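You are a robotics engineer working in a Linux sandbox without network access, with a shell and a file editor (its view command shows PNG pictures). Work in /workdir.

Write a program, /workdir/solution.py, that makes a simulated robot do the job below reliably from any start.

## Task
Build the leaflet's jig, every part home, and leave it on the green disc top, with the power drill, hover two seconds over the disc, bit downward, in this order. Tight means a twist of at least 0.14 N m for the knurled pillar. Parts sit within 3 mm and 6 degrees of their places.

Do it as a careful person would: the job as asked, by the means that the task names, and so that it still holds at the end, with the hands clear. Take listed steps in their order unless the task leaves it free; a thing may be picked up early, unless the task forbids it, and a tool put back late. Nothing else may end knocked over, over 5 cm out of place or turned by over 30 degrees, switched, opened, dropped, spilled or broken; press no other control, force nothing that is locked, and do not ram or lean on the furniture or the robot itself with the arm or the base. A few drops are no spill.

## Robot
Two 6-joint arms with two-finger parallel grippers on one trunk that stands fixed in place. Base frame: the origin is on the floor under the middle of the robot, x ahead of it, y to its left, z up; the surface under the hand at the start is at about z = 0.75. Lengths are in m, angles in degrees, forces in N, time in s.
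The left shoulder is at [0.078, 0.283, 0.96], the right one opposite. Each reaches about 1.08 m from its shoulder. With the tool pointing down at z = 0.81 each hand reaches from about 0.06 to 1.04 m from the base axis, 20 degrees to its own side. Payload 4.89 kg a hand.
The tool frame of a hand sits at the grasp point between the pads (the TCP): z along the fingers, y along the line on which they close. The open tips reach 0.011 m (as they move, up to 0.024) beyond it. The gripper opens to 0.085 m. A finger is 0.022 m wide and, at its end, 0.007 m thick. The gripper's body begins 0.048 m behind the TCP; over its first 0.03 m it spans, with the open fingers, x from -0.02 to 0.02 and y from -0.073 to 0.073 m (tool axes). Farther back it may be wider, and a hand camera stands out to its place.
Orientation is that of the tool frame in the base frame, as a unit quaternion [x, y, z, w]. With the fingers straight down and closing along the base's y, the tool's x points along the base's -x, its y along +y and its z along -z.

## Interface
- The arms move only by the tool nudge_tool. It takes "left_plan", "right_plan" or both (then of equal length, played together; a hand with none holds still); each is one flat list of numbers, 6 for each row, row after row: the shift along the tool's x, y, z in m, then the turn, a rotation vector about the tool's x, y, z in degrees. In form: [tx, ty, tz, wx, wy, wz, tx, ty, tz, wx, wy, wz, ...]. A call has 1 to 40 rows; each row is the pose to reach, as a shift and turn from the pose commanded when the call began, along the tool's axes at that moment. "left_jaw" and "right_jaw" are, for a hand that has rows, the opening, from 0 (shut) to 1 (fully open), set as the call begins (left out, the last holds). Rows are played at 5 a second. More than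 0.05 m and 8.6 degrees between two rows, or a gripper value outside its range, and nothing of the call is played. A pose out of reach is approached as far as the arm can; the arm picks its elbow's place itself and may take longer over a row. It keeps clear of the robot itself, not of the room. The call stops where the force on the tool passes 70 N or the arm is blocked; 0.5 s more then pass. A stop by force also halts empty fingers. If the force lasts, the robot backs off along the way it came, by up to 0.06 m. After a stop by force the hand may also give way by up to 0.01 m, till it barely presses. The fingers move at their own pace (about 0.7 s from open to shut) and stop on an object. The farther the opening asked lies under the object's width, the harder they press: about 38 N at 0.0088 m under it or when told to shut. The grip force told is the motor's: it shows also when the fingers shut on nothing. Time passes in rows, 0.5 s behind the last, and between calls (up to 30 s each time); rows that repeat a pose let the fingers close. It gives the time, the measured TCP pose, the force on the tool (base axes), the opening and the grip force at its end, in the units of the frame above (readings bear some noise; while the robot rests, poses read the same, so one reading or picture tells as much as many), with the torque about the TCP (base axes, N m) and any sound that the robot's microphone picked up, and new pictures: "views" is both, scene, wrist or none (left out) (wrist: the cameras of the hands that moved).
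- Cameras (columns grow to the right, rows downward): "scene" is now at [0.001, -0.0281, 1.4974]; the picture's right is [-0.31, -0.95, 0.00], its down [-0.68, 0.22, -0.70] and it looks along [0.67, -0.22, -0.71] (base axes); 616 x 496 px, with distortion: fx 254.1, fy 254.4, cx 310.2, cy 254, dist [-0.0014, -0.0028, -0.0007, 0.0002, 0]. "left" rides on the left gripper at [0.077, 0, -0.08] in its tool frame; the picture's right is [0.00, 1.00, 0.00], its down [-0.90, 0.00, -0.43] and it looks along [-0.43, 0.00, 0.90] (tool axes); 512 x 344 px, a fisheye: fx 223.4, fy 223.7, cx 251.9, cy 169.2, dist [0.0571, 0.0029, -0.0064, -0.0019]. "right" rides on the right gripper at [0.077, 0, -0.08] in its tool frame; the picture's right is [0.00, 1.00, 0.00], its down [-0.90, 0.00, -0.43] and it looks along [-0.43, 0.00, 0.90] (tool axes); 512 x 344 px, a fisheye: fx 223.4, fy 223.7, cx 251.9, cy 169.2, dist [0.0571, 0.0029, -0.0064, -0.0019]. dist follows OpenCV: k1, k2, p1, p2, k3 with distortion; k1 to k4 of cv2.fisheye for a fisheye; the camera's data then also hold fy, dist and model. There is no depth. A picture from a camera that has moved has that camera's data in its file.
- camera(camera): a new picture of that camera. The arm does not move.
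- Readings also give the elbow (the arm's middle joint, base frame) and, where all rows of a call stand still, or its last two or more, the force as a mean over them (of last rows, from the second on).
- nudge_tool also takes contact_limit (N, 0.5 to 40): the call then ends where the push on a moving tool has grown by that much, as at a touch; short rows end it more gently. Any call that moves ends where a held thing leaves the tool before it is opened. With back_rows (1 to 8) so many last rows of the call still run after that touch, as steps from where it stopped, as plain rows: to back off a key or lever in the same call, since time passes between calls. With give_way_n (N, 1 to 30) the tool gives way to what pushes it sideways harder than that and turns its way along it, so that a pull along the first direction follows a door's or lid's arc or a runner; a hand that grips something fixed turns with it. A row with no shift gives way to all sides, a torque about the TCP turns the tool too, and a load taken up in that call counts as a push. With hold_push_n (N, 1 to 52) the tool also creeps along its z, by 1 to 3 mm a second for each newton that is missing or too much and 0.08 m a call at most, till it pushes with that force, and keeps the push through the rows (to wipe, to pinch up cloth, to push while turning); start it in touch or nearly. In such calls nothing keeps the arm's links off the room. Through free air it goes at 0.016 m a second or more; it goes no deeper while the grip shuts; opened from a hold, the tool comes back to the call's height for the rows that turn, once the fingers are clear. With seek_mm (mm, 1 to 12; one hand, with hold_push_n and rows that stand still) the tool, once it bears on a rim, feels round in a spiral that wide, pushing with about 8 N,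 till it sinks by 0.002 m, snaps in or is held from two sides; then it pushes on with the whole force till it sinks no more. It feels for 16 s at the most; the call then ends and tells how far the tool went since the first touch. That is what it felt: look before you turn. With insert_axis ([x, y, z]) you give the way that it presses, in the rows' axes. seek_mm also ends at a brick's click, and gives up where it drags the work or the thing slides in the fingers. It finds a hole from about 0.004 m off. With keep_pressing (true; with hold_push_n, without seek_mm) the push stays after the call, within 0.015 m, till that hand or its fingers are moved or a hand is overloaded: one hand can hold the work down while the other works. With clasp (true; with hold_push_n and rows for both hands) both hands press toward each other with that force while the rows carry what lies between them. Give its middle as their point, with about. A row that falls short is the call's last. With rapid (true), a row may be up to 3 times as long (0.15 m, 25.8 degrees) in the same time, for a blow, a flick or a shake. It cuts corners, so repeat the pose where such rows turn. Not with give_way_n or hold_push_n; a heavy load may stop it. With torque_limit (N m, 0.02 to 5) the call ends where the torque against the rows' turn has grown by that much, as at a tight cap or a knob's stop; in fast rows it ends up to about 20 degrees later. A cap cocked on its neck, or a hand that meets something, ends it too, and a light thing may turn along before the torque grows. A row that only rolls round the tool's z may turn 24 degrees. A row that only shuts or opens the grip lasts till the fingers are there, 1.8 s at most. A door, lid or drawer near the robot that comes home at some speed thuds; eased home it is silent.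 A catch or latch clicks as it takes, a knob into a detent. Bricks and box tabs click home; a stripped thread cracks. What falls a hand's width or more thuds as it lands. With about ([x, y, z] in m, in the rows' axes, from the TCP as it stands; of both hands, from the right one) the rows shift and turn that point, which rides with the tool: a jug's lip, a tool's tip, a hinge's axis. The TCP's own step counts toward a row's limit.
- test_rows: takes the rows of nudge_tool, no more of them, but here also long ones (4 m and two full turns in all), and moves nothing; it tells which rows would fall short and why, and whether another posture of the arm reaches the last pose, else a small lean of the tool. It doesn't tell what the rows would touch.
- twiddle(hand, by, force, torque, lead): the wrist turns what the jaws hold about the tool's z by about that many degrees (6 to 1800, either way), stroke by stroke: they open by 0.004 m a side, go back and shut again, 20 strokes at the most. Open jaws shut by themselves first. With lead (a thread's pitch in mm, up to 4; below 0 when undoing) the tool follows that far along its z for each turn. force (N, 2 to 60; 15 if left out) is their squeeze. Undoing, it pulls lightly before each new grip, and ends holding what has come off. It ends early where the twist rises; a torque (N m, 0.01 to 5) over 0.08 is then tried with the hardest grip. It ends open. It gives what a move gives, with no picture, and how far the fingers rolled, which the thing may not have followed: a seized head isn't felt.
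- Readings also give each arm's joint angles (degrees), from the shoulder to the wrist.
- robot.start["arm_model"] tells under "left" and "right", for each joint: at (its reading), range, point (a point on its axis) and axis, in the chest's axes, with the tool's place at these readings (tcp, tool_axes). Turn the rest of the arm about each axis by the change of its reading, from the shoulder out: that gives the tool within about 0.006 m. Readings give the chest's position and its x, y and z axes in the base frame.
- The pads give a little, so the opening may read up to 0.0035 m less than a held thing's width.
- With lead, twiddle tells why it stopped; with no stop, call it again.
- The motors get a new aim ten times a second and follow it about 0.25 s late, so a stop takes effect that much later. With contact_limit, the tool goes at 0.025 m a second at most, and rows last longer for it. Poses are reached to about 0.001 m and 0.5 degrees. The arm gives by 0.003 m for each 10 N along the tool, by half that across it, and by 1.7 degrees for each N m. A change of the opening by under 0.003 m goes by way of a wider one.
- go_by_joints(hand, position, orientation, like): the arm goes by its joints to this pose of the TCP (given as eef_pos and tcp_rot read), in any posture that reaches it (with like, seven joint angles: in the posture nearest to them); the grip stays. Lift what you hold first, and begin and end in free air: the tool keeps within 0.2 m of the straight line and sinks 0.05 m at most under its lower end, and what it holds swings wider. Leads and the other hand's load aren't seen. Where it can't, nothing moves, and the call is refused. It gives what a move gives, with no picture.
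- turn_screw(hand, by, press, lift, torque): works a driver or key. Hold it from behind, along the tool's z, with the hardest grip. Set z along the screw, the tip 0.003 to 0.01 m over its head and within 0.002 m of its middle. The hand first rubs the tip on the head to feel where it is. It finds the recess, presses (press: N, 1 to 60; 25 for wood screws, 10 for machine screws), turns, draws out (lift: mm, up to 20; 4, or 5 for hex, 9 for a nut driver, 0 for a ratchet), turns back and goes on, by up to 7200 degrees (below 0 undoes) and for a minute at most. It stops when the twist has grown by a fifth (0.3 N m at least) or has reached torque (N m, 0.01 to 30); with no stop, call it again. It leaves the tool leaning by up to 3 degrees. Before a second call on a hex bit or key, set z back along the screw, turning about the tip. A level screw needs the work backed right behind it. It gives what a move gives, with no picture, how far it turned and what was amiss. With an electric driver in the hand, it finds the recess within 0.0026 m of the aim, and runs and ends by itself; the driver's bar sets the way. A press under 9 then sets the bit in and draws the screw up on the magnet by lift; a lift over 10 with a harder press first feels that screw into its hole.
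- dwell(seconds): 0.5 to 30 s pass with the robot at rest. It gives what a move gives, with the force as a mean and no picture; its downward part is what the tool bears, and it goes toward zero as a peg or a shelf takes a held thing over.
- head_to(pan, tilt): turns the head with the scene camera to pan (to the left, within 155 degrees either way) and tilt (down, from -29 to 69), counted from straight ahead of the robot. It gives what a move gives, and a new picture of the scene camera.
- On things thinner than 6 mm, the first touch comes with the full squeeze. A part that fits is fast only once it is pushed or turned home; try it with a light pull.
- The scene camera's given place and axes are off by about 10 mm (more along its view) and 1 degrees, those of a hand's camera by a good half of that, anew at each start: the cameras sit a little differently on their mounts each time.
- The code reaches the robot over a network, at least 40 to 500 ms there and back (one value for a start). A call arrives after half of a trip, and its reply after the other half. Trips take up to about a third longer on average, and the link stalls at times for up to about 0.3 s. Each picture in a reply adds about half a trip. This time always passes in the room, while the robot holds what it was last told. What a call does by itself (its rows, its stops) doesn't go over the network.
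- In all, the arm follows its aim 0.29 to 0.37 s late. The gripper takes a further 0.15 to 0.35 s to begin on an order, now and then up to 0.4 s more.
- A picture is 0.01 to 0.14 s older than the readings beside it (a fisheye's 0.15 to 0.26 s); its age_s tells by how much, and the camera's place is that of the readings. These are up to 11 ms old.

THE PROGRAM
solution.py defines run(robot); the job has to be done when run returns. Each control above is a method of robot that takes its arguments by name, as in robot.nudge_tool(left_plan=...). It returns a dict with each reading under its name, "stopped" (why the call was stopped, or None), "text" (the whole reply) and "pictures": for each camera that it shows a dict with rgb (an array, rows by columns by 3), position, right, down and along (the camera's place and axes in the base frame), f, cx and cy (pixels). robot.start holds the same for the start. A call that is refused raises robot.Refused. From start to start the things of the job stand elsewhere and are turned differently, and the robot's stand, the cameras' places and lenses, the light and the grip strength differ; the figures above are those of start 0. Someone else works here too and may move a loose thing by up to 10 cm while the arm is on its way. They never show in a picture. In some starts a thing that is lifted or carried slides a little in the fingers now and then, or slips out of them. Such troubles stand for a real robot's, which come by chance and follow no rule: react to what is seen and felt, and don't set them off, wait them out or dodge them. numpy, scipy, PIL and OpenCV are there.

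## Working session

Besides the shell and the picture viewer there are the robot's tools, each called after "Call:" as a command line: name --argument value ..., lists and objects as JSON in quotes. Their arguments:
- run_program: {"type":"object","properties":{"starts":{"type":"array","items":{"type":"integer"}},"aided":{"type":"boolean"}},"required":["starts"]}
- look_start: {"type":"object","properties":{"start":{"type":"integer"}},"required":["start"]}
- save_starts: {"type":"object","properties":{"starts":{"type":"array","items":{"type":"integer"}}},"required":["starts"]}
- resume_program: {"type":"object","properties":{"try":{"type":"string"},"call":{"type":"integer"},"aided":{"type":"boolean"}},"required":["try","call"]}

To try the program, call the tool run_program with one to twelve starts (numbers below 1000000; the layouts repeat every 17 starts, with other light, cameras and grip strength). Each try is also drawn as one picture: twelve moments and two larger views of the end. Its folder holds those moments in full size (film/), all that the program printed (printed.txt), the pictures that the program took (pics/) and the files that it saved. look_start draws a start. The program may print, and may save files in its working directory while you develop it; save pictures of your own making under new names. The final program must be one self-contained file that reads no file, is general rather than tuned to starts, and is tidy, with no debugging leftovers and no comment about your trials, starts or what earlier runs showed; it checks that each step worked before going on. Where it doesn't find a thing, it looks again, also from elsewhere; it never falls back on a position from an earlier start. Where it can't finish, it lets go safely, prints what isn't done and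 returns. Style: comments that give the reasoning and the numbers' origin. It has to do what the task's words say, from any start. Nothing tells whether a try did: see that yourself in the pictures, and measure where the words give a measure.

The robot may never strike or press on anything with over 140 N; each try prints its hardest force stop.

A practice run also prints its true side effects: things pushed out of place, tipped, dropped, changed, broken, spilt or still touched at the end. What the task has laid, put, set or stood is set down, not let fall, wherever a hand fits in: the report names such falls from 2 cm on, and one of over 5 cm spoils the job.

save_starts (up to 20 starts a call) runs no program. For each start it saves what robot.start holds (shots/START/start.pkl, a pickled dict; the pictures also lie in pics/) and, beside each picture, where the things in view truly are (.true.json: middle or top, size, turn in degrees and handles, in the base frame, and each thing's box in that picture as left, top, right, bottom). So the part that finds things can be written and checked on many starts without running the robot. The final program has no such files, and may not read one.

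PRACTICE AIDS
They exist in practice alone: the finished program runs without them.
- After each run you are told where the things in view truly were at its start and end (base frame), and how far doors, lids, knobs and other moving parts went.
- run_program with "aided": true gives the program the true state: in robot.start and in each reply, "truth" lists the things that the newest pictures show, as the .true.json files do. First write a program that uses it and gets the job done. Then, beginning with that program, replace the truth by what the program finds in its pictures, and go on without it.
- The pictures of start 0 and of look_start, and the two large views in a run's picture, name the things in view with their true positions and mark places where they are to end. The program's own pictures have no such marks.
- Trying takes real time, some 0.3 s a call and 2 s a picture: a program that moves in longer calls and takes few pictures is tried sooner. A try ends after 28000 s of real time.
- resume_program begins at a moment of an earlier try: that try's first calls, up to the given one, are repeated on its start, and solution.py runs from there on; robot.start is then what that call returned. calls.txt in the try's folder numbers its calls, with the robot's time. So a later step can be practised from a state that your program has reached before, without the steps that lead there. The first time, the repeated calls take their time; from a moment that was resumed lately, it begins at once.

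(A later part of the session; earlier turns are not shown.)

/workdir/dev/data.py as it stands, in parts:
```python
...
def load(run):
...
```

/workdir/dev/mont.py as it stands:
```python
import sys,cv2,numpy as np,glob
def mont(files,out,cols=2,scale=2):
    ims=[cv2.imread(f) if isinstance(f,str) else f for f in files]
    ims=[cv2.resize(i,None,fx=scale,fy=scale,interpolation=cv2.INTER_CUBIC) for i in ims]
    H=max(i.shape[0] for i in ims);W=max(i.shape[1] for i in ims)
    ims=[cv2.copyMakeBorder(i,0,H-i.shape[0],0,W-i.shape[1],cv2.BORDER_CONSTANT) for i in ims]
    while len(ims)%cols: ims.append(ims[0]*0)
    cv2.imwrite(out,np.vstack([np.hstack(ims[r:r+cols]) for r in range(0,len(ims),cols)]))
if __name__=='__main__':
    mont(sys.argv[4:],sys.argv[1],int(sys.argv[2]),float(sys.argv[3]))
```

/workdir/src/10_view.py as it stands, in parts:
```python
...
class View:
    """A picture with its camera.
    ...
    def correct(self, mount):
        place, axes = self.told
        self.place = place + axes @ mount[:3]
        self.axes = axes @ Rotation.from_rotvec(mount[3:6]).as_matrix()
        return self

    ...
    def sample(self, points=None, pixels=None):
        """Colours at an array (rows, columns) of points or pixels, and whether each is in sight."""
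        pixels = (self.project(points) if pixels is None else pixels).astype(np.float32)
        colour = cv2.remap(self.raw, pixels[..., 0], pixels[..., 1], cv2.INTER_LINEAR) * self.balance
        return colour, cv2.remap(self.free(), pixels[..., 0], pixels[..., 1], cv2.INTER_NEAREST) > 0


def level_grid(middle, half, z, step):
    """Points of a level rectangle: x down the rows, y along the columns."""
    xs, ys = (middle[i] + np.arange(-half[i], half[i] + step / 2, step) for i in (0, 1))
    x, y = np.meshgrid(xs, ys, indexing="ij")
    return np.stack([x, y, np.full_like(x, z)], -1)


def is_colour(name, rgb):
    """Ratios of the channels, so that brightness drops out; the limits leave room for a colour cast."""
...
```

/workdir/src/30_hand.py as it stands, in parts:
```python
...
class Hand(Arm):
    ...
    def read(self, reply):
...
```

Call:
run_program --starts '[1]' --aided true

```text
start 1: the program ran to its end; ended at 347 s after 226 calls; force stops 0; side effects: none; picture: runs/011_start1/film.png
truly, at the start (base frame, m): green disc top top [0.822, -0.344, 0.997], turned 1.0 degrees; jig base middle [0.815, 0.26, 0.777], turned -90.0 degrees; jig bridge middle [0.732, 0.26, 0.776], turned -90.0 degrees; knurled pillar middle [0.542, 0.134, 0.771], turned -170.0 degrees; drill bush middle [0.544, 0.301, 0.762], turned 20.0 degrees; knurled pillar middle [0.538, 0.374, 0.771], turned 143.0 degrees; drill bush middle [0.655, 0.165, 0.77], turned 0.0 degrees; power drill middle [0.978, 0.063, 0.888], turned 176.0 degrees; round green disc middle [0.823, -0.344, 0.888], turned 1.0 degrees
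truly, at the end (base frame, m): green disc top top [0.822, -0.344, 0.997], turned 1.0 degrees; jig base middle [0.813, 0.262, 0.777], turned -89.0 degrees; jig bridge middle [0.732, 0.26, 0.776], turned -90.0 degrees; knurled pillar middle [0.812, 0.324, 0.794], turned -139.0 degrees; drill bush middle [0.544, 0.301, 0.762], turned 20.0 degrees; knurled pillar middle [0.538, 0.374, 0.771], turned 143.0 degrees; drill bush middle [0.655, 0.165, 0.77], turned 0.0 degrees; power drill middle [0.978, 0.063, 0.888], turned 176.0 degrees; round green disc middle [0.823, -0.344, 0.888], turned 1.0 degrees
truly, parts that move: drill chuck turns from 0 (shut) to 360 (open) degrees: 0 at the start, 0 to 0 on the way, 0 at the end; drill torque collar turns from 0 (shut) to 240 (open) degrees: 240 at the start, 240 to 240 on the way, 240 at the end; drill speed switch slides from 0 (shut) to 12 (open) mm: 0 at the start, 0 to 0 on the way, 0 at the end; drill trigger slides from 0 (shut) to 9 (open) mm: -0 at the start, -0 to -0 on the way, -0 at the end; battery release button turns from 0 (shut) to 12 (open) degrees: -0 at the start, -0 to -0 on the way, -0 at the end; drill direction switch slides from -5 (shut) to 5 (open) mm: 5 at the start, 5 to 5 on the way, 5 at the end
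survey: the board is not in sight
fit pillar: the pillar does not come tight
fit pillar: the pillar does not come tight
fit pillar: the pillar does not come tight
fit pillar: the pillar does not come tight
Not done: fit pillar, fit pillar, fit bridge, fit bush, fit bush, hand over jig, jig to disc, fetch drill, hover, return drill
```

```bash
cd /workdir && cat > dev/lg.sh <<'E'
#!/bin/bash
# lg.sh RUN FROM_PATTERN N : compact view of a log
f=$(ls -d /workdir/runs/$1*|head -1)/log.txt
awk -v p="$2" 'index($0,p){s=1} s' $f | sed -E 's#[a-z_]+/([a-z_]+/[a-z_]+ n=)#\1#; s#[a-z_]+/([a-z_]+/[a-z_]+ n=)#\1#; s#[a-z_]+/([a-z_]+/[a-z_]+ n=)#\1#; s/, /,/g; s/contact_limit/cl/; s/torque_limit/tl/; s/hold_push_n/push/' | grep -v '^      view' | head -${3:-40} | cut -c1-${4:-230}
E
chmod +x dev/lg.sh; grep -E 'spot_board|fit_plates' runs/011_start1/log.txt | head -4 | cut -c1-200; dev/lg.sh 011 "==== fit_pillar" 62
```

```text
      fit_plates [('base', '[0.8161, 0.2607, 0.784] 89.9'), ('bridge', '[0.733, 0.2605, 0.782] 90.0')] [0.0023, 0.0016, 0.0009, -0.0075, 0.0092, 0.0017] share 0.68
      spot_board None
      fit_plates [('base', '[0.8165, 0.2608, 0.784] -90.1'), ('bridge', '[0.7333, 0.2606, 0.782] -90.1')] [0.0015, -0.0003, 0.0017, -0.0125, 0.0116, 0.0024] share 0.70
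      spot_board [0.7423, 0.2616, 0.77] 0.0
==== fit_pillar (0,) t=76.2
80.8 l travel/go n=7  p=[0.6218,0.1357,0.8787] yaw=-0.0 lean=0.3 F=[0.3,-0.3,1.1] T=[0.03,0.01,0.0] w=0.0854 g=0.0 
      fit_part [0.5435,0.1351,0.75] 0.63
82.4 l travel/go n=3 0.046 p=[0.5433,0.1373,0.8402] yaw=-0.1 lean=0.3 F=[-0.3,-0.3,-0.2] T=[0.0,0.02,0.04] w=0.0465 g=0.1 
      fit_part [0.5435,0.1351,0.75] 0.64
84.0 l approach_part/go n=3  p=[0.5433,0.1363,0.8173] yaw=-0.1 lean=0.4 F=[0.0,-0.2,-0.5] T=[-0.02,0.0,-0.01] w=0.0465 g=0.0 
85.1 l settle/go n=2  p=[0.5438,0.1339,0.8161] yaw=-0.1 lean=0.2 F=[0.0,0.8,-0.1] T=[0.01,0.0,0.01] w=0.0465 g=0.0 
86.2 l settle/go n=2  p=[0.5432,0.1352,0.8163] yaw=-0.1 lean=0.2 F=[0.3,-0.6,-0.9] T=[-0.03,0.0,0.0] w=0.0465 g=0.0 
87.2 l settle/go n=2  p=[0.5433,0.1353,0.8186] yaw=0.3 lean=0.5 F=[-0.5,-0.7,1.1] T=[0.0,0.02,0.0] w=0.0465 g=0.0 
90.3 l feel/go n=12 {'cl': 6} p=[0.5437,0.1352,0.7856] yaw=0.3 lean=0.5 F=[-0.2,-0.2,0.0] T=[0.01,-0.01,0.0] w=0.0465 g=0.0 
92.0 l grasp/rest n=3 0.0 p=[0.5436,0.1351,0.7857] yaw=0.3 lean=0.5 F=[-0.1,0.0,-0.1] T=[-0.02,-0.01,0.01] w=0.0245 g=21.5 
93.5 l take_part/go n=4  p=[0.5424,0.1355,0.8371] yaw=-0.1 lean=0.0 F=[0.1,-0.2,-0.4] T=[0.01,0.02,0.0] w=0.0245 g=22.4 
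96.7 l travel/go n=11  p=[0.8634,0.261,0.8723] yaw=-0.1 lean=0.2 F=[-0.7,0.0,-1.5] T=[0.02,0.01,-0.01] w=0.0245 g=22.1 
        TRUE knurled pillar [0.862,0.261,0.858] yaw -170.0 tilt 0
      fit_plates [('base','[0.8158,0.2609,0.784] -90.1')]  share 0.87
      fit_plates [('base','[0.8158,0.2609,0.784] 89.9')]  share 0.87
99.1 l travel/go n=5  p=[0.8155,0.3228,0.8761] yaw=30.2 lean=0.4 F=[0.3,0.0,-0.7] T=[0.01,-0.02,0.03] w=0.0245 g=21.8 
        TRUE knurled pillar [0.814,0.322,0.861] yaw -140.0 tilt 1
      fit_plates [('base','[0.8156,0.261,0.784] -90.1')]  share 0.71
100.7 l enter/go n=4  p=[0.8164,0.3224,0.8269] yaw=30.1 lean=0.4 F=[0.2,-0.7,0.1] T=[0.01,-0.03,-0.04] w=0.0245 g=21.6 
101.7 l settle/go n=2  p=[0.8158,0.3236,0.8276] yaw=30.2 lean=0.4 F=[0.4,0.1,-1.3] T=[0.0,0.01,0.01] w=0.0245 g=21.8 
102.8 l settle/go n=2  p=[0.8166,0.3223,0.8285] yaw=29.7 lean=0.3 F=[-0.4,0.0,-0.9] T=[0.0,0.01,-0.02] w=0.0245 g=21.7 
103.9 l settle/go n=2  p=[0.8159,0.3235,0.8294] yaw=30.2 lean=0.3 F=[-0.1,-0.4,-0.7] T=[0.01,0.03,-0.01] w=0.0245 g=21.8 
105.5 l feel/go n=11 {'cl': 4} p=[0.815,0.3245,0.8197] yaw=30.2 lean=0.3 F=[0.1,0.3,0.4] T=[0.02,0.03,-0.01] w=0.0245 g=21.1 ["stopped in row 5 (left hand): the force on the tool changed by as much as was asked; the commanded pose
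111.1 l enter/rest n=4 {'push': 6,'seek_mm': 4} p=[0.8149,0.3224,0.8139] yaw=30.1 lean=0.3 F=[-1.0,0.1,4.5] T=[-0.07,-0.04,-0.07] w=0.0245 g=21.9 ['the left tool went since the first touch: [-0.0001,-0.0023,-0.0059]','stopped in r
112.8 l let_go/rest n=3 0.037 p=[0.8149,0.3224,0.8138] yaw=30.2 lean=0.3 F=[-0.1,0.0,0.0] T=[0.02,0.01,0.02] w=0.0367 g=0.0 
113.9 l fit_pillar/go n=2  p=[0.8151,0.3222,0.8105] yaw=30.2 lean=0.3 F=[-0.5,-0.3,0.0] T=[-0.02,0.02,-0.01] w=0.0367 g=0.0 
117.2 l screw/stroke n=10 0.0{'tl': 0.1} p=[0.8149,0.3223,0.81] yaw=-134.8 lean=0.1 F=[-3.0,-1.4,3.0] T=[-0.17,0.11,-0.02] w=0.0244 g=21.8 
120.2 l screw/stroke n=10 0.036 p=[0.8156,0.3235,0.8109] yaw=30.3 lean=0.2 F=[-0.2,-0.9,-0.6] T=[0.03,-0.01,0.0] w=0.0357 g=0.0 
123.5 l screw/stroke n=10 0.0{'tl': 0.1} p=[0.8161,0.3233,0.8104] yaw=-134.9 lean=0.4 F=[0.4,3.0,2.0] T=[0.02,-0.03,0.01] w=0.0246 g=21.4 
126.7 l screw/stroke n=10 0.036 p=[0.8155,0.3224,0.8118] yaw=30.3 lean=0.2 F=[-0.6,0.8,-0.2] T=[-0.01,0.01,0.0] w=0.036 g=0.0 
129.9 l screw/stroke n=10 0.0{'tl': 0.1} p=[0.8161,0.323,0.8113] yaw=-135.0 lean=0.4 F=[0.0,2.6,3.8] T=[-0.05,-0.14,0.04] w=0.0248 g=21.7 
133.4 l screw/stroke n=10 0.036 p=[0.8153,0.3222,0.8111] yaw=30.2 lean=0.5 F=[-0.4,0.6,0.3] T=[0.01,-0.01,-0.01] w=0.0361 g=0.1 
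136.7 l screw/stroke n=10 0.0{'tl': 0.1} p=[0.8155,0.3231,0.8107] yaw=-134.7 lean=0.2 F=[0.1,0.1,0.4] T=[-0.09,-0.11,0.02] w=0.0244 g=21.6 
139.8 l screw/stroke n=10 0.036 p=[0.8147,0.3228,0.8109] yaw=30.4 lean=0.2 F=[0.5,0.4,0.0] T=[-0.01,0.02,0.04] w=0.0357 g=0.0 
143.0 l screw/stroke n=10 0.0{'tl': 0.1} p=[0.8147,0.3227,0.8102] yaw=-135.0 lean=0.3 F=[0.0,1.9,2.4] T=[-0.03,-0.02,0.04] w=0.0248 g=21.4 
146.4 l screw/stroke n=10 0.036 p=[0.8143,0.322,0.8114] yaw=30.0 lean=0.1 F=[0.3,-0.8,-0.3] T=[0.06,-0.01,0.0] w=0.0358 g=0.1 
149.5 l screw/stroke n=10 0.0{'tl': 0.1} p=[0.8155,0.3223,0.811] yaw=-134.8 lean=0.3 F=[0.7,3.4,3.2] T=[-0.05,0.02,0.02] w=0.0248 g=21.4 
152.6 l screw/stroke n=10 0.036 p=[0.8151,0.3223,0.8106] yaw=30.3 lean=0.3 F=[0.1,-1.3,-0.1] T=[-0.02,-0.04,0.02] w=0.0361 g=0.0 
155.9 l screw/stroke n=10 0.0{'tl': 0.1} p=[0.814,0.3221,0.8103] yaw=-135.1 lean=0.1 F=[-1.2,-3.0,2.9] T=[-0.06,-0.02,0.02] w=0.0248 g=22.1 
159.2 l screw/stroke n=10 0.036 p=[0.8149,0.3223,0.8109] yaw=30.3 lean=0.2 F=[0.3,1.0,-0.9] T=[-0.03,0.0,0.02] w=0.0356 g=0.1 
162.2 l screw/stroke n=10 0.0{'tl': 0.1} p=[0.8158,0.3227,0.8102] yaw=-134.7 lean=0.1 F=[1.1,0.0,-0.1] T=[0.0,-0.04,0.05] w=0.0248 g=21.8 
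165.3 l screw/stroke n=10 0.036 p=[0.8146,0.3223,0.8117] yaw=30.3 lean=0.3 F=[0.2,0.1,0.0] T=[0.0,-0.03,0.0] w=0.0361 g=0.1 
168.1 l screw/stroke n=10 0.0{'tl': 0.1} p=[0.8155,0.3234,0.811] yaw=-79.1 lean=0.3 F=[-2.2,-1.4,0.1] T=[0.04,-0.01,-0.12] w=0.0243 g=22.1 ['stopped in row 10 (left hand): the torque grew by the amount asked; the commanded pose is
169.8 l screw/rest n=3 0.036 p=[0.8158,0.3236,0.8112] yaw=-79.1 lean=0.3 F=[-0.6,-0.3,-0.0] T=[0.0,-0.01,0.04] w=0.0356 g=0.1 
173.3 l screw/go n=14  p=[0.8162,0.324,0.8106] yaw=30.3 lean=0.5 F=[1.1,-0.1,0.2] T=[0.01,-0.01,0.0] w=0.0357 g=0.0 
174.1 l mean_twist/rest n=1  p=[0.8162,0.324,0.8106] yaw=30.3 lean=0.5 F=[0.2,-0.4,0.2] T=[-0.01,-0.01,0.01] w=0.0357 g=0.1 
175.0 l mean_twist/rest n=1  p=[0.8162,0.324,0.8106] yaw=30.3 lean=0.5 F=[0.2,-0.1,0.1] T=[0.0,0.0,0.01] w=0.0357 g=0.0 
175.8 l mean_twist/rest n=1  p=[0.8162,0.324,0.8106] yaw=30.3 lean=0.5 F=[0.1,-0.1,-0.2] T=[0.03,0.01,0.02] w=0.0357 g=0.1 
177.8 l screw/stroke n=21 0.0{'tl': 0.2} p=[0.8163,0.3237,0.8107] yaw=29.4 lean=0.4 F=[-0.3,0.4,0.4] T=[-0.02,0.0,-0.21] w=0.0246 g=21.2 ['stopped in row 5 (left hand): the torque grew by the amount asked; the commanded pose is no
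178.7 l mean_twist/rest n=1  p=[0.8162,0.3237,0.8108] yaw=29.5 lean=0.3 F=[-0.1,-0.3,0.1] T=[-0.01,0.03,-0.18] w=0.0246 g=21.8 
179.6 l mean_twist/rest n=1  p=[0.8162,0.3237,0.8108] yaw=29.5 lean=0.3 F=[-0.8,0.3,0.4] T=[-0.01,0.02,-0.16] w=0.0246 g=22.0 
180.4 l mean_twist/rest n=1  p=[0.8162,0.3237,0.8107] yaw=29.5 lean=0.3 F=[-0.6,0.3,0.3] T=[0.0,0.02,-0.17] w=0.0246 g=21.9 
182.1 l screw/rest n=3 0.036 p=[0.8162,0.3237,0.8107] yaw=29.5 lean=0.3 F=[0.0,0.1,-0.4] T=[-0.01,-0.01,-0.02] w=0.0357 g=0.0 
183.2 l screw/go n=2  p=[0.8162,0.3236,0.8107] yaw=30.1 lean=0.4 F=[0.1,-0.1,0.4] T=[-0.01,-0.01,0.04] w=0.0357 g=0.1 
184.1 l mean_twist/rest n=1  p=[0.8163,0.3237,0.8107] yaw=30.1 lean=0.4 F=[-0.0,-0.1,0.2] T=[-0.01,-0.01,0.0] w=0.0357 g=0.1 
184.9 l mean_twist/rest n=1  p=[0.8162,0.3237,0.8107] yaw=30.1 lean=0.4 F=[-0.0,-0.2,0.1] T=[-0.01,-0.02,-0.02] w=0.0357 g=0.1 
185.8 l mean_twist/rest n=1  p=[0.8162,0.3237,0.8107] yaw=30.1 lean=0.4 F=[-0.0,0.2,0.1] T=[-0.01,0.01,0.01] w=0.0357 g=0.0 
187.8 l screw/stroke n=21 0.0{'tl': 0.2} p=[0.8162,0.3237,0.8107] yaw=29.0 lean=0.3 F=[-0.3,0.6,0.2] T=[-0.01,0.01,-0.19] w=0.0244 g=22.0 ['stopped in row 6 (left hand): the torque grew by the amount asked; the commanded pose is n
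188.7 l mean_twist/rest n=1  p=[0.8162,0.3237,0.8107] yaw=29.0 lean=0.3 F=[-0.6,0.3,0.2] T=[-0.04,-0.02,-0.15] w=0.0244 g=22.2 
189.6 l mean_twist/rest n=1  p=[0.8162,0.3237,0.8107] yaw=29.0 lean=0.3 F=[-0.6,0.2,-0.1] T=[-0.02,0.02,-0.13] w=0.0244 g=22.0 
190.4 l mean_twist/rest n=1  p=[0.8162,0.3237,0.8107] yaw=29.0 lean=0.3 F=[-0.7,-0.0,-0.3] T=[-0.02,0.0,-0.15] w=0.0244 g=21.7 
```

```bash
cd /workdir && cat > dev/vw.py <<'E'
exec(open('/workdir/dev/data.py').read())
def views(run):
    d=glob.glob(f'/workdir/runs/{run}*')[0]; L=pickle.load(open(d+'/views.pkl','rb'))
    return [View(l['pic'],l['mount'],l['balance'],l['width']) for l in L],L
def bgr(v): return v.raw[...,::-1].astype(np.uint8)
if __name__=='__main__' and len(sys.argv)>2:
    V,L=views(sys.argv[1]); idx=[int(a) for a in sys.argv[4:]]
    mont([bgr(V[i]) for i in idx],'/workdir/pics/m.png',int(sys.argv[2]),float(sys.argv[3]))
E
python3 - <<'E'
__name__='x'
exec(open('/workdir/dev/vw.py').read())
V,L=views('011'); g=level_grid((0.733,0.26),(0.3,0.3),0.77,0.002); ims=[]
for v in V[4:9]:
    v.correct(np.array([0.0023, 0.0016, 0.0009, -0.0075, 0.0092, 0.0017]))
    rgb,seen=v.sample(g); m=is_colour('wood',rgb)&seen
    im=rgb[...,::-1].astype(np.uint8).copy(); im[m]=(255,0,255); ims.append(im)
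mont(ims,'/workdir/pics/m.png',5,1)
E
```

```text
(no output)
```

View /workdir/pics/m.png

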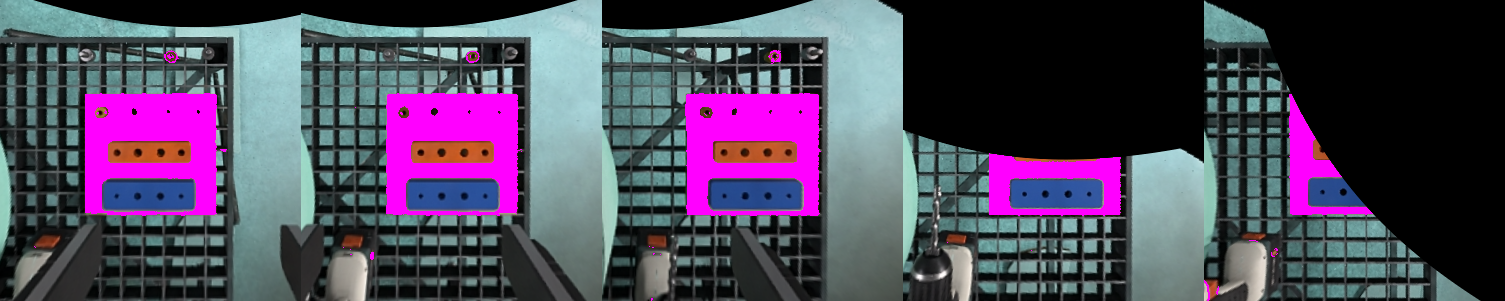

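```bash
cd /workdir && wc -l src/*.py dev/wrap.py && cat src/00_head.py src/10_view.py
```

```text
  117 src/00_head.py
  210 src/10_view.py
  129 src/20_find.py
  242 src/30_hand.py
   86 src/35_drill.py
   66 src/36_jig.py
  479 src/40_job.py
   54 dev/wrap.py
 1383 total
"""Builds the leaflet's drill jig, leaves it on the green disc and hovers the drill over the disc.

The leaflet reads "screw tight, click bushes in": (1) the blue base, (2) two knurled pillars into its
outer holes, (3) the orange bridge over their pins, (4) two brass bushes into the bridge.

The left hand builds the jig on the board, the right hand serves the disc, which lies beyond the left
arm's reach. The jig and the drill pass from one hand to the other by being set down between them.
All places come from the pictures of this run. Sizes of the things and of the gripper were measured in
calibrated hand-camera pictures. Lengths are in m, angles in degrees, forces in N.
"""
import itertools
from collections import namedtuple

import cv2
import numpy as np
from scipy import ndimage
from scipy.spatial.transform import Rotation

UP = np.array([0.0, 0.0, 1.0])
DOWN = np.array([[-1.0, 0, 0], [0, 1, 0], [0, 0, -1]])  # fingers down, camera on the robot's side

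# Heights: the table is at 0.75 by the robot's description; every set-down still feels for its support.
TABLE_Z = 0.75
BOARD_Z = TABLE_Z + 0.02
BOARD_SIZE = (0.26, 0.24)
DISC_Z = TABLE_Z + 0.247
DISC_TOP_RADIUS, DISC_RADIUS = 0.262, 0.336

# holes: (place along the plate, radius). channel: the colour channel in which the plate is bright.
Plate = namedtuple("Plate", "name length width thick holes channel")
BASE = Plate("base", 0.176, 0.054, 0.014, ((-0.062, 0.0042), (-0.022, 0.0069), (0.022, 0.0069), (0.062, 0.0042)), 2)
BRIDGE = Plate("bridge", 0.160, 0.040, 0.012, ((-0.062, 0.0064), (-0.022, 0.0081), (0.022, 0.0081), (0.062, 0.0064)), 0)

# Turned parts as stacked cylinders from the foot up: (bottom, top, radius). The second one is gripped.
Turned = namedtuple("Turned", "name steps")
PILLAR = Turned("pillar", ((0.0, 0.011, 0.004), (0.011, 0.026, 0.0125), (0.026, 0.042, 0.006)))
BUSH = Turned("bush", ((0.0, 0.012, 0.008), (0.012, 0.024, 0.012)))
BRIDGE_UP = 0.027  # from the base's top to the bridge's in the finished jig: knurl and bridge

# The drill in its own axes: x along the bit from the handle's middle, z up from its foot.
DRILL_MARKS = ((0.017, 0.0, 0.2317), (0.078, 0.0, 0.0357))  # orange: speed switch, battery release
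DRILL_TIP = np.array([0.22, 0.0, 0.198])
DRILL_HEAD = np.array([0.02, 0.0, 0.198])  # on the bit's axis, over the centre of mass
DRILL_HANDLE = np.array([-0.004, 0.0, 0.1])  # a finger here stays 0.01 under the trigger
HEAD_WIDTH, HANDLE_DEPTH = 0.06, 0.05

# Shapes to keep clear of, as rounded boxes in the thing's own axes: (middle, half sizes, rounding).
DRILL_SHAPE = (((0.018, 0, 0.026), (0.049, 0.028, 0.016), 0.01), ((0, 0, 0.11), (0.012, 0, 0.06), 0.02),
               ((0, 0, 0.198), (0.06, 0, 0), 0.034), ((0.1, 0, 0.198), (0.03, 0, 0), 0.026),
               ((0.18, 0, 0.198), (0.04, 0, 0), 0.005))
BOARD_SHAPE = (((0, 0, -0.01), (BOARD_SIZE[1] / 2, BOARD_SIZE[0] / 2, 0.01), 0),)
PART_SHAPE = (((0, 0, 0.02), (0, 0, 0.012), 0.0125),)
PLATE_SHAPE = {p: (((0, 0, -p.thick / 2), (p.length / 2, p.width / 2, p.thick / 2), 0),) for p in (BASE, BRIDGE)}
JIG_SHAPE = PLATE_SHAPE[BASE] + (((0, 0, 0.02), (0.08, 0.02, 0.02), 0),)

# The gripper. Shut on these parts its tips reach 0.024 beyond the TCP.
OPENING = 0.085
TIPS = 0.024
CAMERA_AT = np.array([0.077, 0.0, -0.08])
CAMERA_ALONG = np.array([-0.43, 0.0, 0.903])

# Of a thing that stands: a plate's place is the middle of its top face, any other thing's lies at its foot.
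Pose = namedtuple("Pose", "place yaw")


class Trouble(Exception):
    """A step did not work."""


def turn(axis, degrees):
    c, s, _ = heading(degrees)
    return np.array([[c, -s, 0], [s, c, 0], [0, 0, 1]] if axis == "z" else [[c, 0, s], [0, 1, 0], [-s, 0, c]])


def heading(degrees):
    return np.array([np.cos(np.radians(degrees)), np.sin(np.radians(degrees)), 0.0])


def bearing(v):
    return float(np.degrees(np.arctan2(v[1], v[0])))


def wrap(degrees, period=360.0):
    return (degrees + period / 2) % period - period / 2


def at(place, z):
    return np.array([place[0], place[1], z])


def apart(a, b):
    """Level distance."""
    return float(np.hypot(a[0] - b[0], a[1] - b[1]))


def tool(yaw=0.0, lean=0.0):
    """Tool axes: fingers down, leant by `lean` toward the heading `yaw`, the camera on the side behind."""
    return turn("z", yaw) @ turn("y", -lean) @ DOWN


def within(pose, point):
    """A point given in a thing's own axes."""
    return pose.place + turn("z", pose.yaw) @ point


def raised(goal, height):
    return goal[0] + UP * height, goal[1]


def backed(goal, distance):
    """The tool pose drawn back along the fingers."""
    return goal[0] - goal[1][:, 2] * distance, goal[1]


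def finger_reach(width):
    """How far the tips reach beyond the TCP: they move on an arc."""
    return TIPS + 0.001 - 0.014 * (width / OPENING) ** 2
# ---------------------------------------------------------------- pictures

class View:
    """A picture with its camera.

    `mount` corrects the told camera pose (a shift and a turn in its own axes), `balance` its colour cast.
    """

    def __init__(self, picture, mount=np.zeros(6), balance=np.ones(3), width=OPENING):
        self.raw, self.balance, self.width = picture["rgb"].astype(np.float32), balance, width
        u, _, v = np.linalg.svd(np.array([picture["right"], picture["down"], picture["along"]], float).T)
        self.told = np.array(picture["position"], float), u @ v
        self.focal = np.array([picture["f"], picture.get("fy", picture["f"])])
        self.middle = np.array([picture["cx"], picture["cy"]])
        self.fisheye = picture.get("model") == "fisheye"
        self.dist = picture["dist"]
        self._free = None
        self.correct(mount)

    def correct(self, mount):
        place, axes = self.told
        self.place = place + axes @ mount[:3]
        self.axes = axes @ Rotation.from_rotvec(mount[3:6]).as_matrix()
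        return self

    def _bend(self, angle):
        k, a2 = self.dist, angle * angle
        return 1 + a2 * (k[0] + a2 * (k[1] + a2 * (k[2] + a2 * k[3])))

    def _pixels(self, local):
        off = np.hypot(local[..., 0], local[..., 1]) + 1e-12
        if self.fisheye:
            angle = np.minimum(np.arctan2(off, local[..., 2]), 1.6)
            scale = angle * self._bend(angle) / off
        else:  # the scene camera's distortion is about a pixel, and it serves only for the first rough look
            scale = 1 / np.maximum(local[..., 2], 1e-3)
        return local[..., :2] * scale[..., None] * self.focal + self.middle

    def project(self, points):
        return self._pixels((np.asarray(points) - self.place) @ self.axes)

    def ray(self, pixel):
        xy = (np.asarray(pixel, float) - self.middle) / self.focal
        off = np.linalg.norm(xy) + 1e-12
        angle = np.arctan(off)
        if self.fisheye:
            for _ in range(8):
                angle = off / self._bend(angle)
        return self.axes @ np.append(xy / off * np.sin(angle), np.cos(angle))

    def free(self):
        """Mask of the pixels that show the room, not the own fingers or the lens's dark rim."""
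        if self._free is None:
            mask = np.ones(self.raw.shape[:2], np.uint8)
            if self.fisheye:
                mask[:] = 0
                cv2.circle(mask, tuple(int(v) for v in self.middle), int(1.12 * self.focal[0]), 1, -1)
                tip, half = finger_reach(self.width) + 0.001, self.width / 2
                boxes = [((-0.02, 0.02), (-0.075, 0.075), (-0.09, -0.046))]
                for side in (-1, 1):
                    boxes.append(((-0.012, 0.012), (side * (half - 0.001), side * (half + 0.015)), (-0.03, tip)))
                    boxes.append(((-0.02, 0.02), (side * (half - 0.004), side * (half + 0.034)), (-0.06, tip - 0.036)))
                axes = np.array([[0, 1, 0], np.cross(CAMERA_ALONG, [0, 1, 0]), CAMERA_ALONG]).T
                shift = (self.place - self.told[0]) @ self.told[1]
                for box in boxes:
                    corners = self._pixels((np.array(list(itertools.product(*box))) - CAMERA_AT) @ axes - shift)
                    cv2.fillConvexPoly(mask, cv2.convexHull(corners.astype(np.int32)), 0)
            self._free = mask
        return self._free

    def sample(self, points=None, pixels=None):
        """Colours at an array (rows, columns) of points or pixels, and whether each is in sight."""
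        pixels = (self.project(points) if pixels is None else pixels).astype(np.float32)
        colour = cv2.remap(self.raw, pixels[..., 0], pixels[..., 1], cv2.INTER_LINEAR) * self.balance
        return colour, cv2.remap(self.free(), pixels[..., 0], pixels[..., 1], cv2.INTER_NEAREST) > 0


def level_grid(middle, half, z, step):
    """Points of a level rectangle: x down the rows, y along the columns."""
    xs, ys = (middle[i] + np.arange(-half[i], half[i] + step / 2, step) for i in (0, 1))
    x, y = np.meshgrid(xs, ys, indexing="ij")
    return np.stack([x, y, np.full_like(x, z)], -1)


def is_colour(name, rgb):
    """Ratios of the channels, so that brightness drops out; the limits leave room for a colour cast."""
    r, g, b = (rgb[..., i].astype(np.float32) + 4 for i in range(3))
    if name == "base":
        return (b > 1.3 * g) & (b > 1.7 * r) & (b > 45)
    if name == "bridge":  # the drill's switches have this orange too
        return (r > 1.5 * g) & (r > 2.1 * b) & (r > 60)
    if name == "bush":
        return (g > 1.9 * b) & (r > 1.9 * b) & (r < 1.55 * g) & (r > 0.85 * g) & (g > 30)
    return (r > 1.1 * b) & (r < 1.5 * g) & (g > 1.08 * b) & (g < 1.9 * b) & (r > 60)  # the board's wood


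def rectangles(views, colour, grid):
    """Patches of a colour as rectangles in the grid's plane: (middle, yaw of the long side, length, width)."""
    mask = np.any([is_colour(colour, rgb) & seen for rgb, seen in (v.sample(grid) for v in views)], 0).astype(np.uint8)
    step = grid[1, 0, 0] - grid[0, 0, 0]
    found = []
    for outline in cv2.findContours(mask, cv2.RETR_EXTERNAL, cv2.CHAIN_APPROX_SIMPLE)[0]:
        corners = cv2.boxPoints(cv2.minAreaRect(outline))[:, ::-1] * step + grid[0, 0, :2]
        short, long = sorted((corners[1] - corners[0], corners[2] - corners[1]), key=np.linalg.norm)
        found.append((at(corners.mean(0), grid[0, 0, 2]), bearing(long),
                      np.linalg.norm(long) + step, np.linalg.norm(short) + step))
    return found


# ---------------------------------------------------------------- the two plates

def spot_plate(view, plate, top, near=(0.7, 0.1), half=(0.4, 0.55)):
    """The patch whose size fits the plate best, or None. Its side faces widen it by up to its thickness."""
    best, least = None, 1.0
    for middle, yaw, length, width in rectangles([view], plate.name, level_grid(near, half, top - plate.thick / 3, 0.002)):
        miss = max(abs(length - plate.length - 0.004) / 0.03, abs(width - plate.width - 0.006) / 0.022)
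        if miss < least:
            best, least = Pose(at(middle, top), yaw), miss
    return best


def plate_outline(plate):
    """Points on the top face's edges and holes, their normals out of the material, and which lie on holes."""
    rows = []
    for side in (-1, 1):  # the last 0.01 of each side is rounded
        rows += [(u, side * plate.width / 2, 0, side, 0) for u in np.linspace(-1, 1, 31) * (plate.length / 2 - 0.01)]
        rows += [(side * plate.length / 2, v, side, 0, 0) for v in np.linspace(-1, 1, 13) * (plate.width / 2 - 0.009)]
    for u, radius in plate.holes:
        rows += [(u + radius * c, radius * s, -c, -s, 1) for c, s, _ in map(heading, range(0, 360, 20))]
    rows = np.array(rows)
    flat = np.zeros((len(rows), 1))
    return np.hstack([rows[:, :2], flat]), np.hstack([rows[:, 2:4], flat]), rows[:, 4] > 0


def plate_edges(view, plate, pose, reach):
    """Seeks the outline up to `reach` pixels from where it should be.

    Returns the found points in the plate's frame, their pixels, their pixel normals, and which lie on holes.
    """
    local, normals, on_hole = plate_outline(plate)
    axes = turn("z", pose.yaw)
    normals = normals @ axes.T
    # Where a side face shows, the plate's colour ends at that face's lower edge.
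    facing = ((view.place - pose.place - local @ axes.T) * normals).sum(1) > 0
    local[facing & ~on_hole, 2] = -plate.thick
    points = local @ axes.T + pose.place
    pixels = view.project(points)
    across = (view.project(points + 1e-4 * np.cross(UP, normals)) - pixels) @ np.array([[0, -1], [1, 0]])
    across *= np.sign(((view.project(points + 1e-4 * normals) - pixels) * across).sum(1))[:, None]
    across /= np.linalg.norm(across, axis=1, keepdims=True) + 1e-12
    steps = np.arange(-reach - 2, reach + 2.01, 0.25)
    rgb, seen = view.sample(pixels=pixels[:, None] + across[:, None] * steps[:, None])
    # A hole is dark in the plate's bright channel; the board is brighter than the plate in the other two.
    own = rgb[..., plate.channel]
    signal = np.where(on_hole[:, None], -own, (rgb.sum(-1) - own) / 2)
    slope = ndimage.gaussian_filter1d(signal, 2.5, axis=1, order=1) * 4
    rows = np.arange(len(local))
    peak = slope[:, 8:-8].argmax(1) + 8
    before, top, after = (slope[rows, peak + i] for i in (-1, 0, 1))
    offset = steps[peak] + 0.125 * (before - after) / np.minimum(before - 2 * top + after, -1e-6)
    good = (top > 5) & (abs(offset) < reach - 0.3) & seen.all(1) & is_colour(plate.name, rgb[rows, peak - 8])
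    return local[good], (pixels + across * offset[:, None])[good], across[good], on_hole[good]


def fit_plates(views, poses, mount=None, known=False):
    """Fits the plates' poses ({plate: pose}) to their edges in all views, and with `mount` the camera's too.

    Heights stay as given, and with `known` the whole poses do. Returns the poses, the mount and the share of
    the outlines that was found within half a pixel.
    """
    plates, count = list(poses), 3 * len(poses)
    start = np.concatenate([np.append(poses[p].place[:2], poses[p].yaw) for p in plates] + [[0.0]]
                           + ([] if mount is None else [mount]))
    # The unknown after the poses: blur and glare let the bright board grow into the plates by part of a pixel.
    doubt = np.array(([1e-5, 1e-5, 1e-3] if known else [0.02, 0.02, 20]) * len(plates) + [0.3]
                     + [0.003] * (len(start) - count - 1))
    x = start.copy()

    def pose_of(x, i):
        return Pose(at(x[3 * i:], poses[plates[i]].place[2]), x[3 * i + 2])

    def misses(x):
        if mount is not None:
            for view in views:
                view.correct(x[count + 1:])
        out = []
        for view, i, (local, pixels, across, on_hole) in edges:
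            place, yaw = pose_of(x, i)
            out.append(((view.project(local @ turn("z", yaw).T + place) - pixels) * across).sum(1) + x[count] * ~on_hole)
        return np.concatenate(out)

    for reach in (6, 3, 2) if mount is None else (8, 5, 3, 2):
        edges = [(view, i, plate_edges(view, p, pose_of(x, i), reach)) for view in views for i, p in enumerate(plates)]
        for _ in range(4):  # Gauss-Newton; Cauchy weights drop the edges that belong to something else
            now = misses(x)
            weight = 1 / np.hypot(1, now / max(0.3, reach / 5))
            jacobian = np.stack([(misses(x + d) - now) / 1e-6 for d in np.eye(len(x)) * 1e-6], 1)
            x = x - np.linalg.lstsq(np.vstack([jacobian * weight[:, None], np.diag(1 / doubt)]),
                                    np.append(now * weight, (x - start) / doubt), rcond=None)[0]
    share = (abs(misses(x)) < 0.5).sum() / (len(edges) * len(plate_outline(BASE)[0]))
    return {p: pose_of(x, i) for i, p in enumerate(plates)}, x[count + 1:], share


def match_plate(view, plate, guess):
    """The plate's pose in a picture, where it was thought to be or elsewhere, or None."""
    starts = [guess, spot_plate(view, plate, guess.place[2], guess.place, (0.25, 0.25))]
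    fits = [fit_plates([view], {plate: start}) for start in starts if start is not None]
    poses, _, share = max(fits, key=lambda fit: fit[2])
    place, yaw = poses[plate]
    return Pose(place, guess.yaw + wrap(yaw - guess.yaw, 180)) if share > 0.25 else None
```

```bash
cd /workdir && cat src/20_find.py
```

```text
# ---------------------------------------------------------------- board, disc and drill

def spot_board(views, near):
    """The wooden board's pose, or None. It is nearly square, so its yaw counts within a quarter turn."""
    for middle, yaw, length, width in rectangles(views, "wood", level_grid(near, (0.3, 0.3), BOARD_Z, 0.002)):
        if abs(length - BOARD_SIZE[0]) < 0.02 and abs(width - BOARD_SIZE[1]) < 0.025:
            return Pose(middle, wrap(yaw, 90))
    return None


def on_board(board, place, margin=0.0):
    local = (at(place, BOARD_Z) - board.place) @ turn("z", board.yaw)
    return abs(local[0]) < BOARD_SIZE[1] / 2 - margin and abs(local[1]) < BOARD_SIZE[0] / 2 - margin


def white_balance(view, board):
    """Channel gains that give the board the colour which it has under a neutral cast."""
    rgb, seen = view.sample(level_grid(board.place, (0.1, 0.1), BOARD_Z, 0.004))
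    wood = np.median(rgb[seen & is_colour("wood", rgb)] / view.balance, axis=0)
    return np.array([1.14, 1.0, 0.76]) * wood[1] / wood


def spot_disc(views):
    """The middle of the disc's top face and the share of its rim that shows there.

    The face is bluer than the green shoulder round it, by 0.05 in the logarithm of blue over green.
    """
    step = 0.004
    grid = level_grid((0.75, -0.3), (0.65, 0.75), DISC_Z, step)
    votes = np.zeros(grid.shape[:2])
    angles = range(0, 360, 4)
    for view in views:
        rgb, seen = view.sample(grid)
        rgb = ndimage.gaussian_filter(rgb, (1, 1, 0))
        seen = ndimage.binary_erosion(seen & (rgb[..., 1] > 60), iterations=3)
        slope = np.stack(np.gradient(np.log((rgb[..., 2] + 4) / (rgb[..., 1] + 4))), -1) * seen[..., None]
        size = np.linalg.norm(slope, axis=-1) + 1e-9
        for out in (heading(a)[:2] for a in angles):
            rim = np.minimum(size / 0.01, 1) * (slope @ out < -0.9 * size)
            votes += ndimage.shift(rim, np.round(-out * DISC_TOP_RADIUS / step), order=0)
    best = np.unravel_index(ndimage.gaussian_filter(votes, 1).argmax(), votes.shape)
    return grid[best], votes[best] / len(angles) / len(views)


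def spot_drill(views, floor):
    """The standing drill's pose (foot under its handle, heading of its bit) from its orange marks, or None.

    The leaflet and the bridge show orange too, so both marks must be at their heights in two pictures.
    """
    rays = []
    for view in views:
        mask = is_colour("bridge", view.raw * view.balance) & (view.free() > 0)
        _, _, stats, middles = cv2.connectedComponentsWithStats(mask.astype(np.uint8))
        rays += [(view.place, view.ray(m), s[cv2.CC_STAT_AREA] / view.focal[0] ** 2)
                 for s, m in zip(stats[1:], middles[1:])]
    marks = []
    for _, _, height in DRILL_MARKS:
        points = []
        for place, ray, size in rays:
            way = (floor + height - place[2]) / min(ray[2], -1e-6)
            if 0.05 < way < 0.7 and 80e-6 < size * way ** 2 < 900e-6:  # the marks show 150 to 750 square mm
                points.append(place + way * ray)
        groups = [[q for q in points if apart(p, q) < 0.008] for p in points]
        marks.append([(np.median(g, axis=0), len(g)) for g in groups if len(g) > 1])
    spacing = DRILL_MARKS[1][0] - DRILL_MARKS[0][0]
    pairs = [(m + n, switch, release) for (switch, m), (release, n) in itertools.product(*marks)
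             if abs(apart(switch, release) - spacing) < 0.008]
    if not pairs:
        return None
    _, switch, release = max(pairs, key=lambda pair: pair[0])
    yaw = bearing(release - switch)
    return Pose(at(switch - heading(yaw) * DRILL_MARKS[0][0], floor), yaw)


# ---------------------------------------------------------------- pillars and bushes

def likeness(part, rgb):
    """0 to 1. Steel is the one neutral colour here: the floor under the grate is teal, the board warm."""
    if part is BUSH:
        return is_colour("bush", rgb).astype(float)
    r, g, b = (rgb[..., i] + 4 for i in range(3))
    return np.exp(-(np.log(r / b) / 0.2) ** 2 - (np.log(g * g / r / b) / 0.2) ** 2) * np.clip(g / 20 - 1.3, 0, 1)


def spot_parts(views, part, middle, half):
    """Places where a part may stand, the likeliest first: round patches of its colour with none round them."""
    step = 0.0015
    grid = level_grid(middle, half, TABLE_Z + 0.005 + part.steps[1][1], step)
    samples = [view.sample(grid) for view in views]
    count = np.sum([seen for _, seen in samples], 0)
    like = np.sum([likeness(part, rgb) * seen for rgb, seen in samples], 0) / np.maximum(count, 1)
    radius = np.hypot(*np.mgrid[-16:17, -16:17]) * step
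    inside, ring = radius < 0.011, (radius > 0.017) & (radius < 0.024)
    score = cv2.filter2D(like, -1, inside / inside.sum() - 1.5 * ring / ring.sum())
    peaks = np.argwhere((score == ndimage.maximum_filter(score, 15)) & (score > 0.15))
    return [(grid[i, j], score[i, j]) for i, j in sorted(peaks, key=lambda p: -score[p[0], p[1]])]


def fit_part(views, part, near, feet, reach=0.012):
    """Fits an upright part to its round edges, trying each height of `feet`.

    Returns its foot and a score from 0 to 1: edge contrast times its colour's share of the top face.
    """
    (_, _, _), (low, high, radius) = part.steps[:2]
    # Rims as (height, radius, only the half toward the camera): the gripped step's two, and the pin's or bore's.
    rims = [(high, radius, False), (low, radius, True), (part.steps[-1][1], 0.005, False)]
    step, best = 0.0004, (None, -1.0)
    n, pad = round(reach / step), round(0.014 / step)
    for foot in feet:
        edges, colour = [], []
        for view in views:
            for height, r, near_half in rims:
                grid = level_grid(near, ((n + pad) * step,) * 2, foot + height, step)
                rgb, seen = view.sample(grid)
                slope = np.stack(np.gradient(np.log(ndimage.gaussian_filter(rgb, (1, 1, 0)) + 15), axis=(0, 1)), -1)
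                for out in (heading(a) for a in range(0, 360, 10 if r == radius else 30)):
                    i, j = pad + np.round(out[:2] * r / step).astype(int)
                    window = np.s_[i:i + 2 * n + 1, j:j + 2 * n + 1]
                    if not near_half or out @ (view.place - near) > 0:
                        edges.append(np.tanh(np.linalg.norm(slope[window] @ out[:2], axis=-1) / 0.15) * seen[window])
                if height == high and r == radius:
                    colour.append(ndimage.uniform_filter(likeness(part, rgb), round(0.018 / step))[pad:-pad, pad:-pad])
        score = np.mean(edges, 0) * np.minimum(np.mean(colour, 0) / 0.5, 1)
        i, j = np.unravel_index(score.argmax(), score.shape)
        if score[i, j] > best[1]:
            best = at(np.add(near[:2], (np.array([i, j]) - n) * step), foot), score[i, j]
    return best
```

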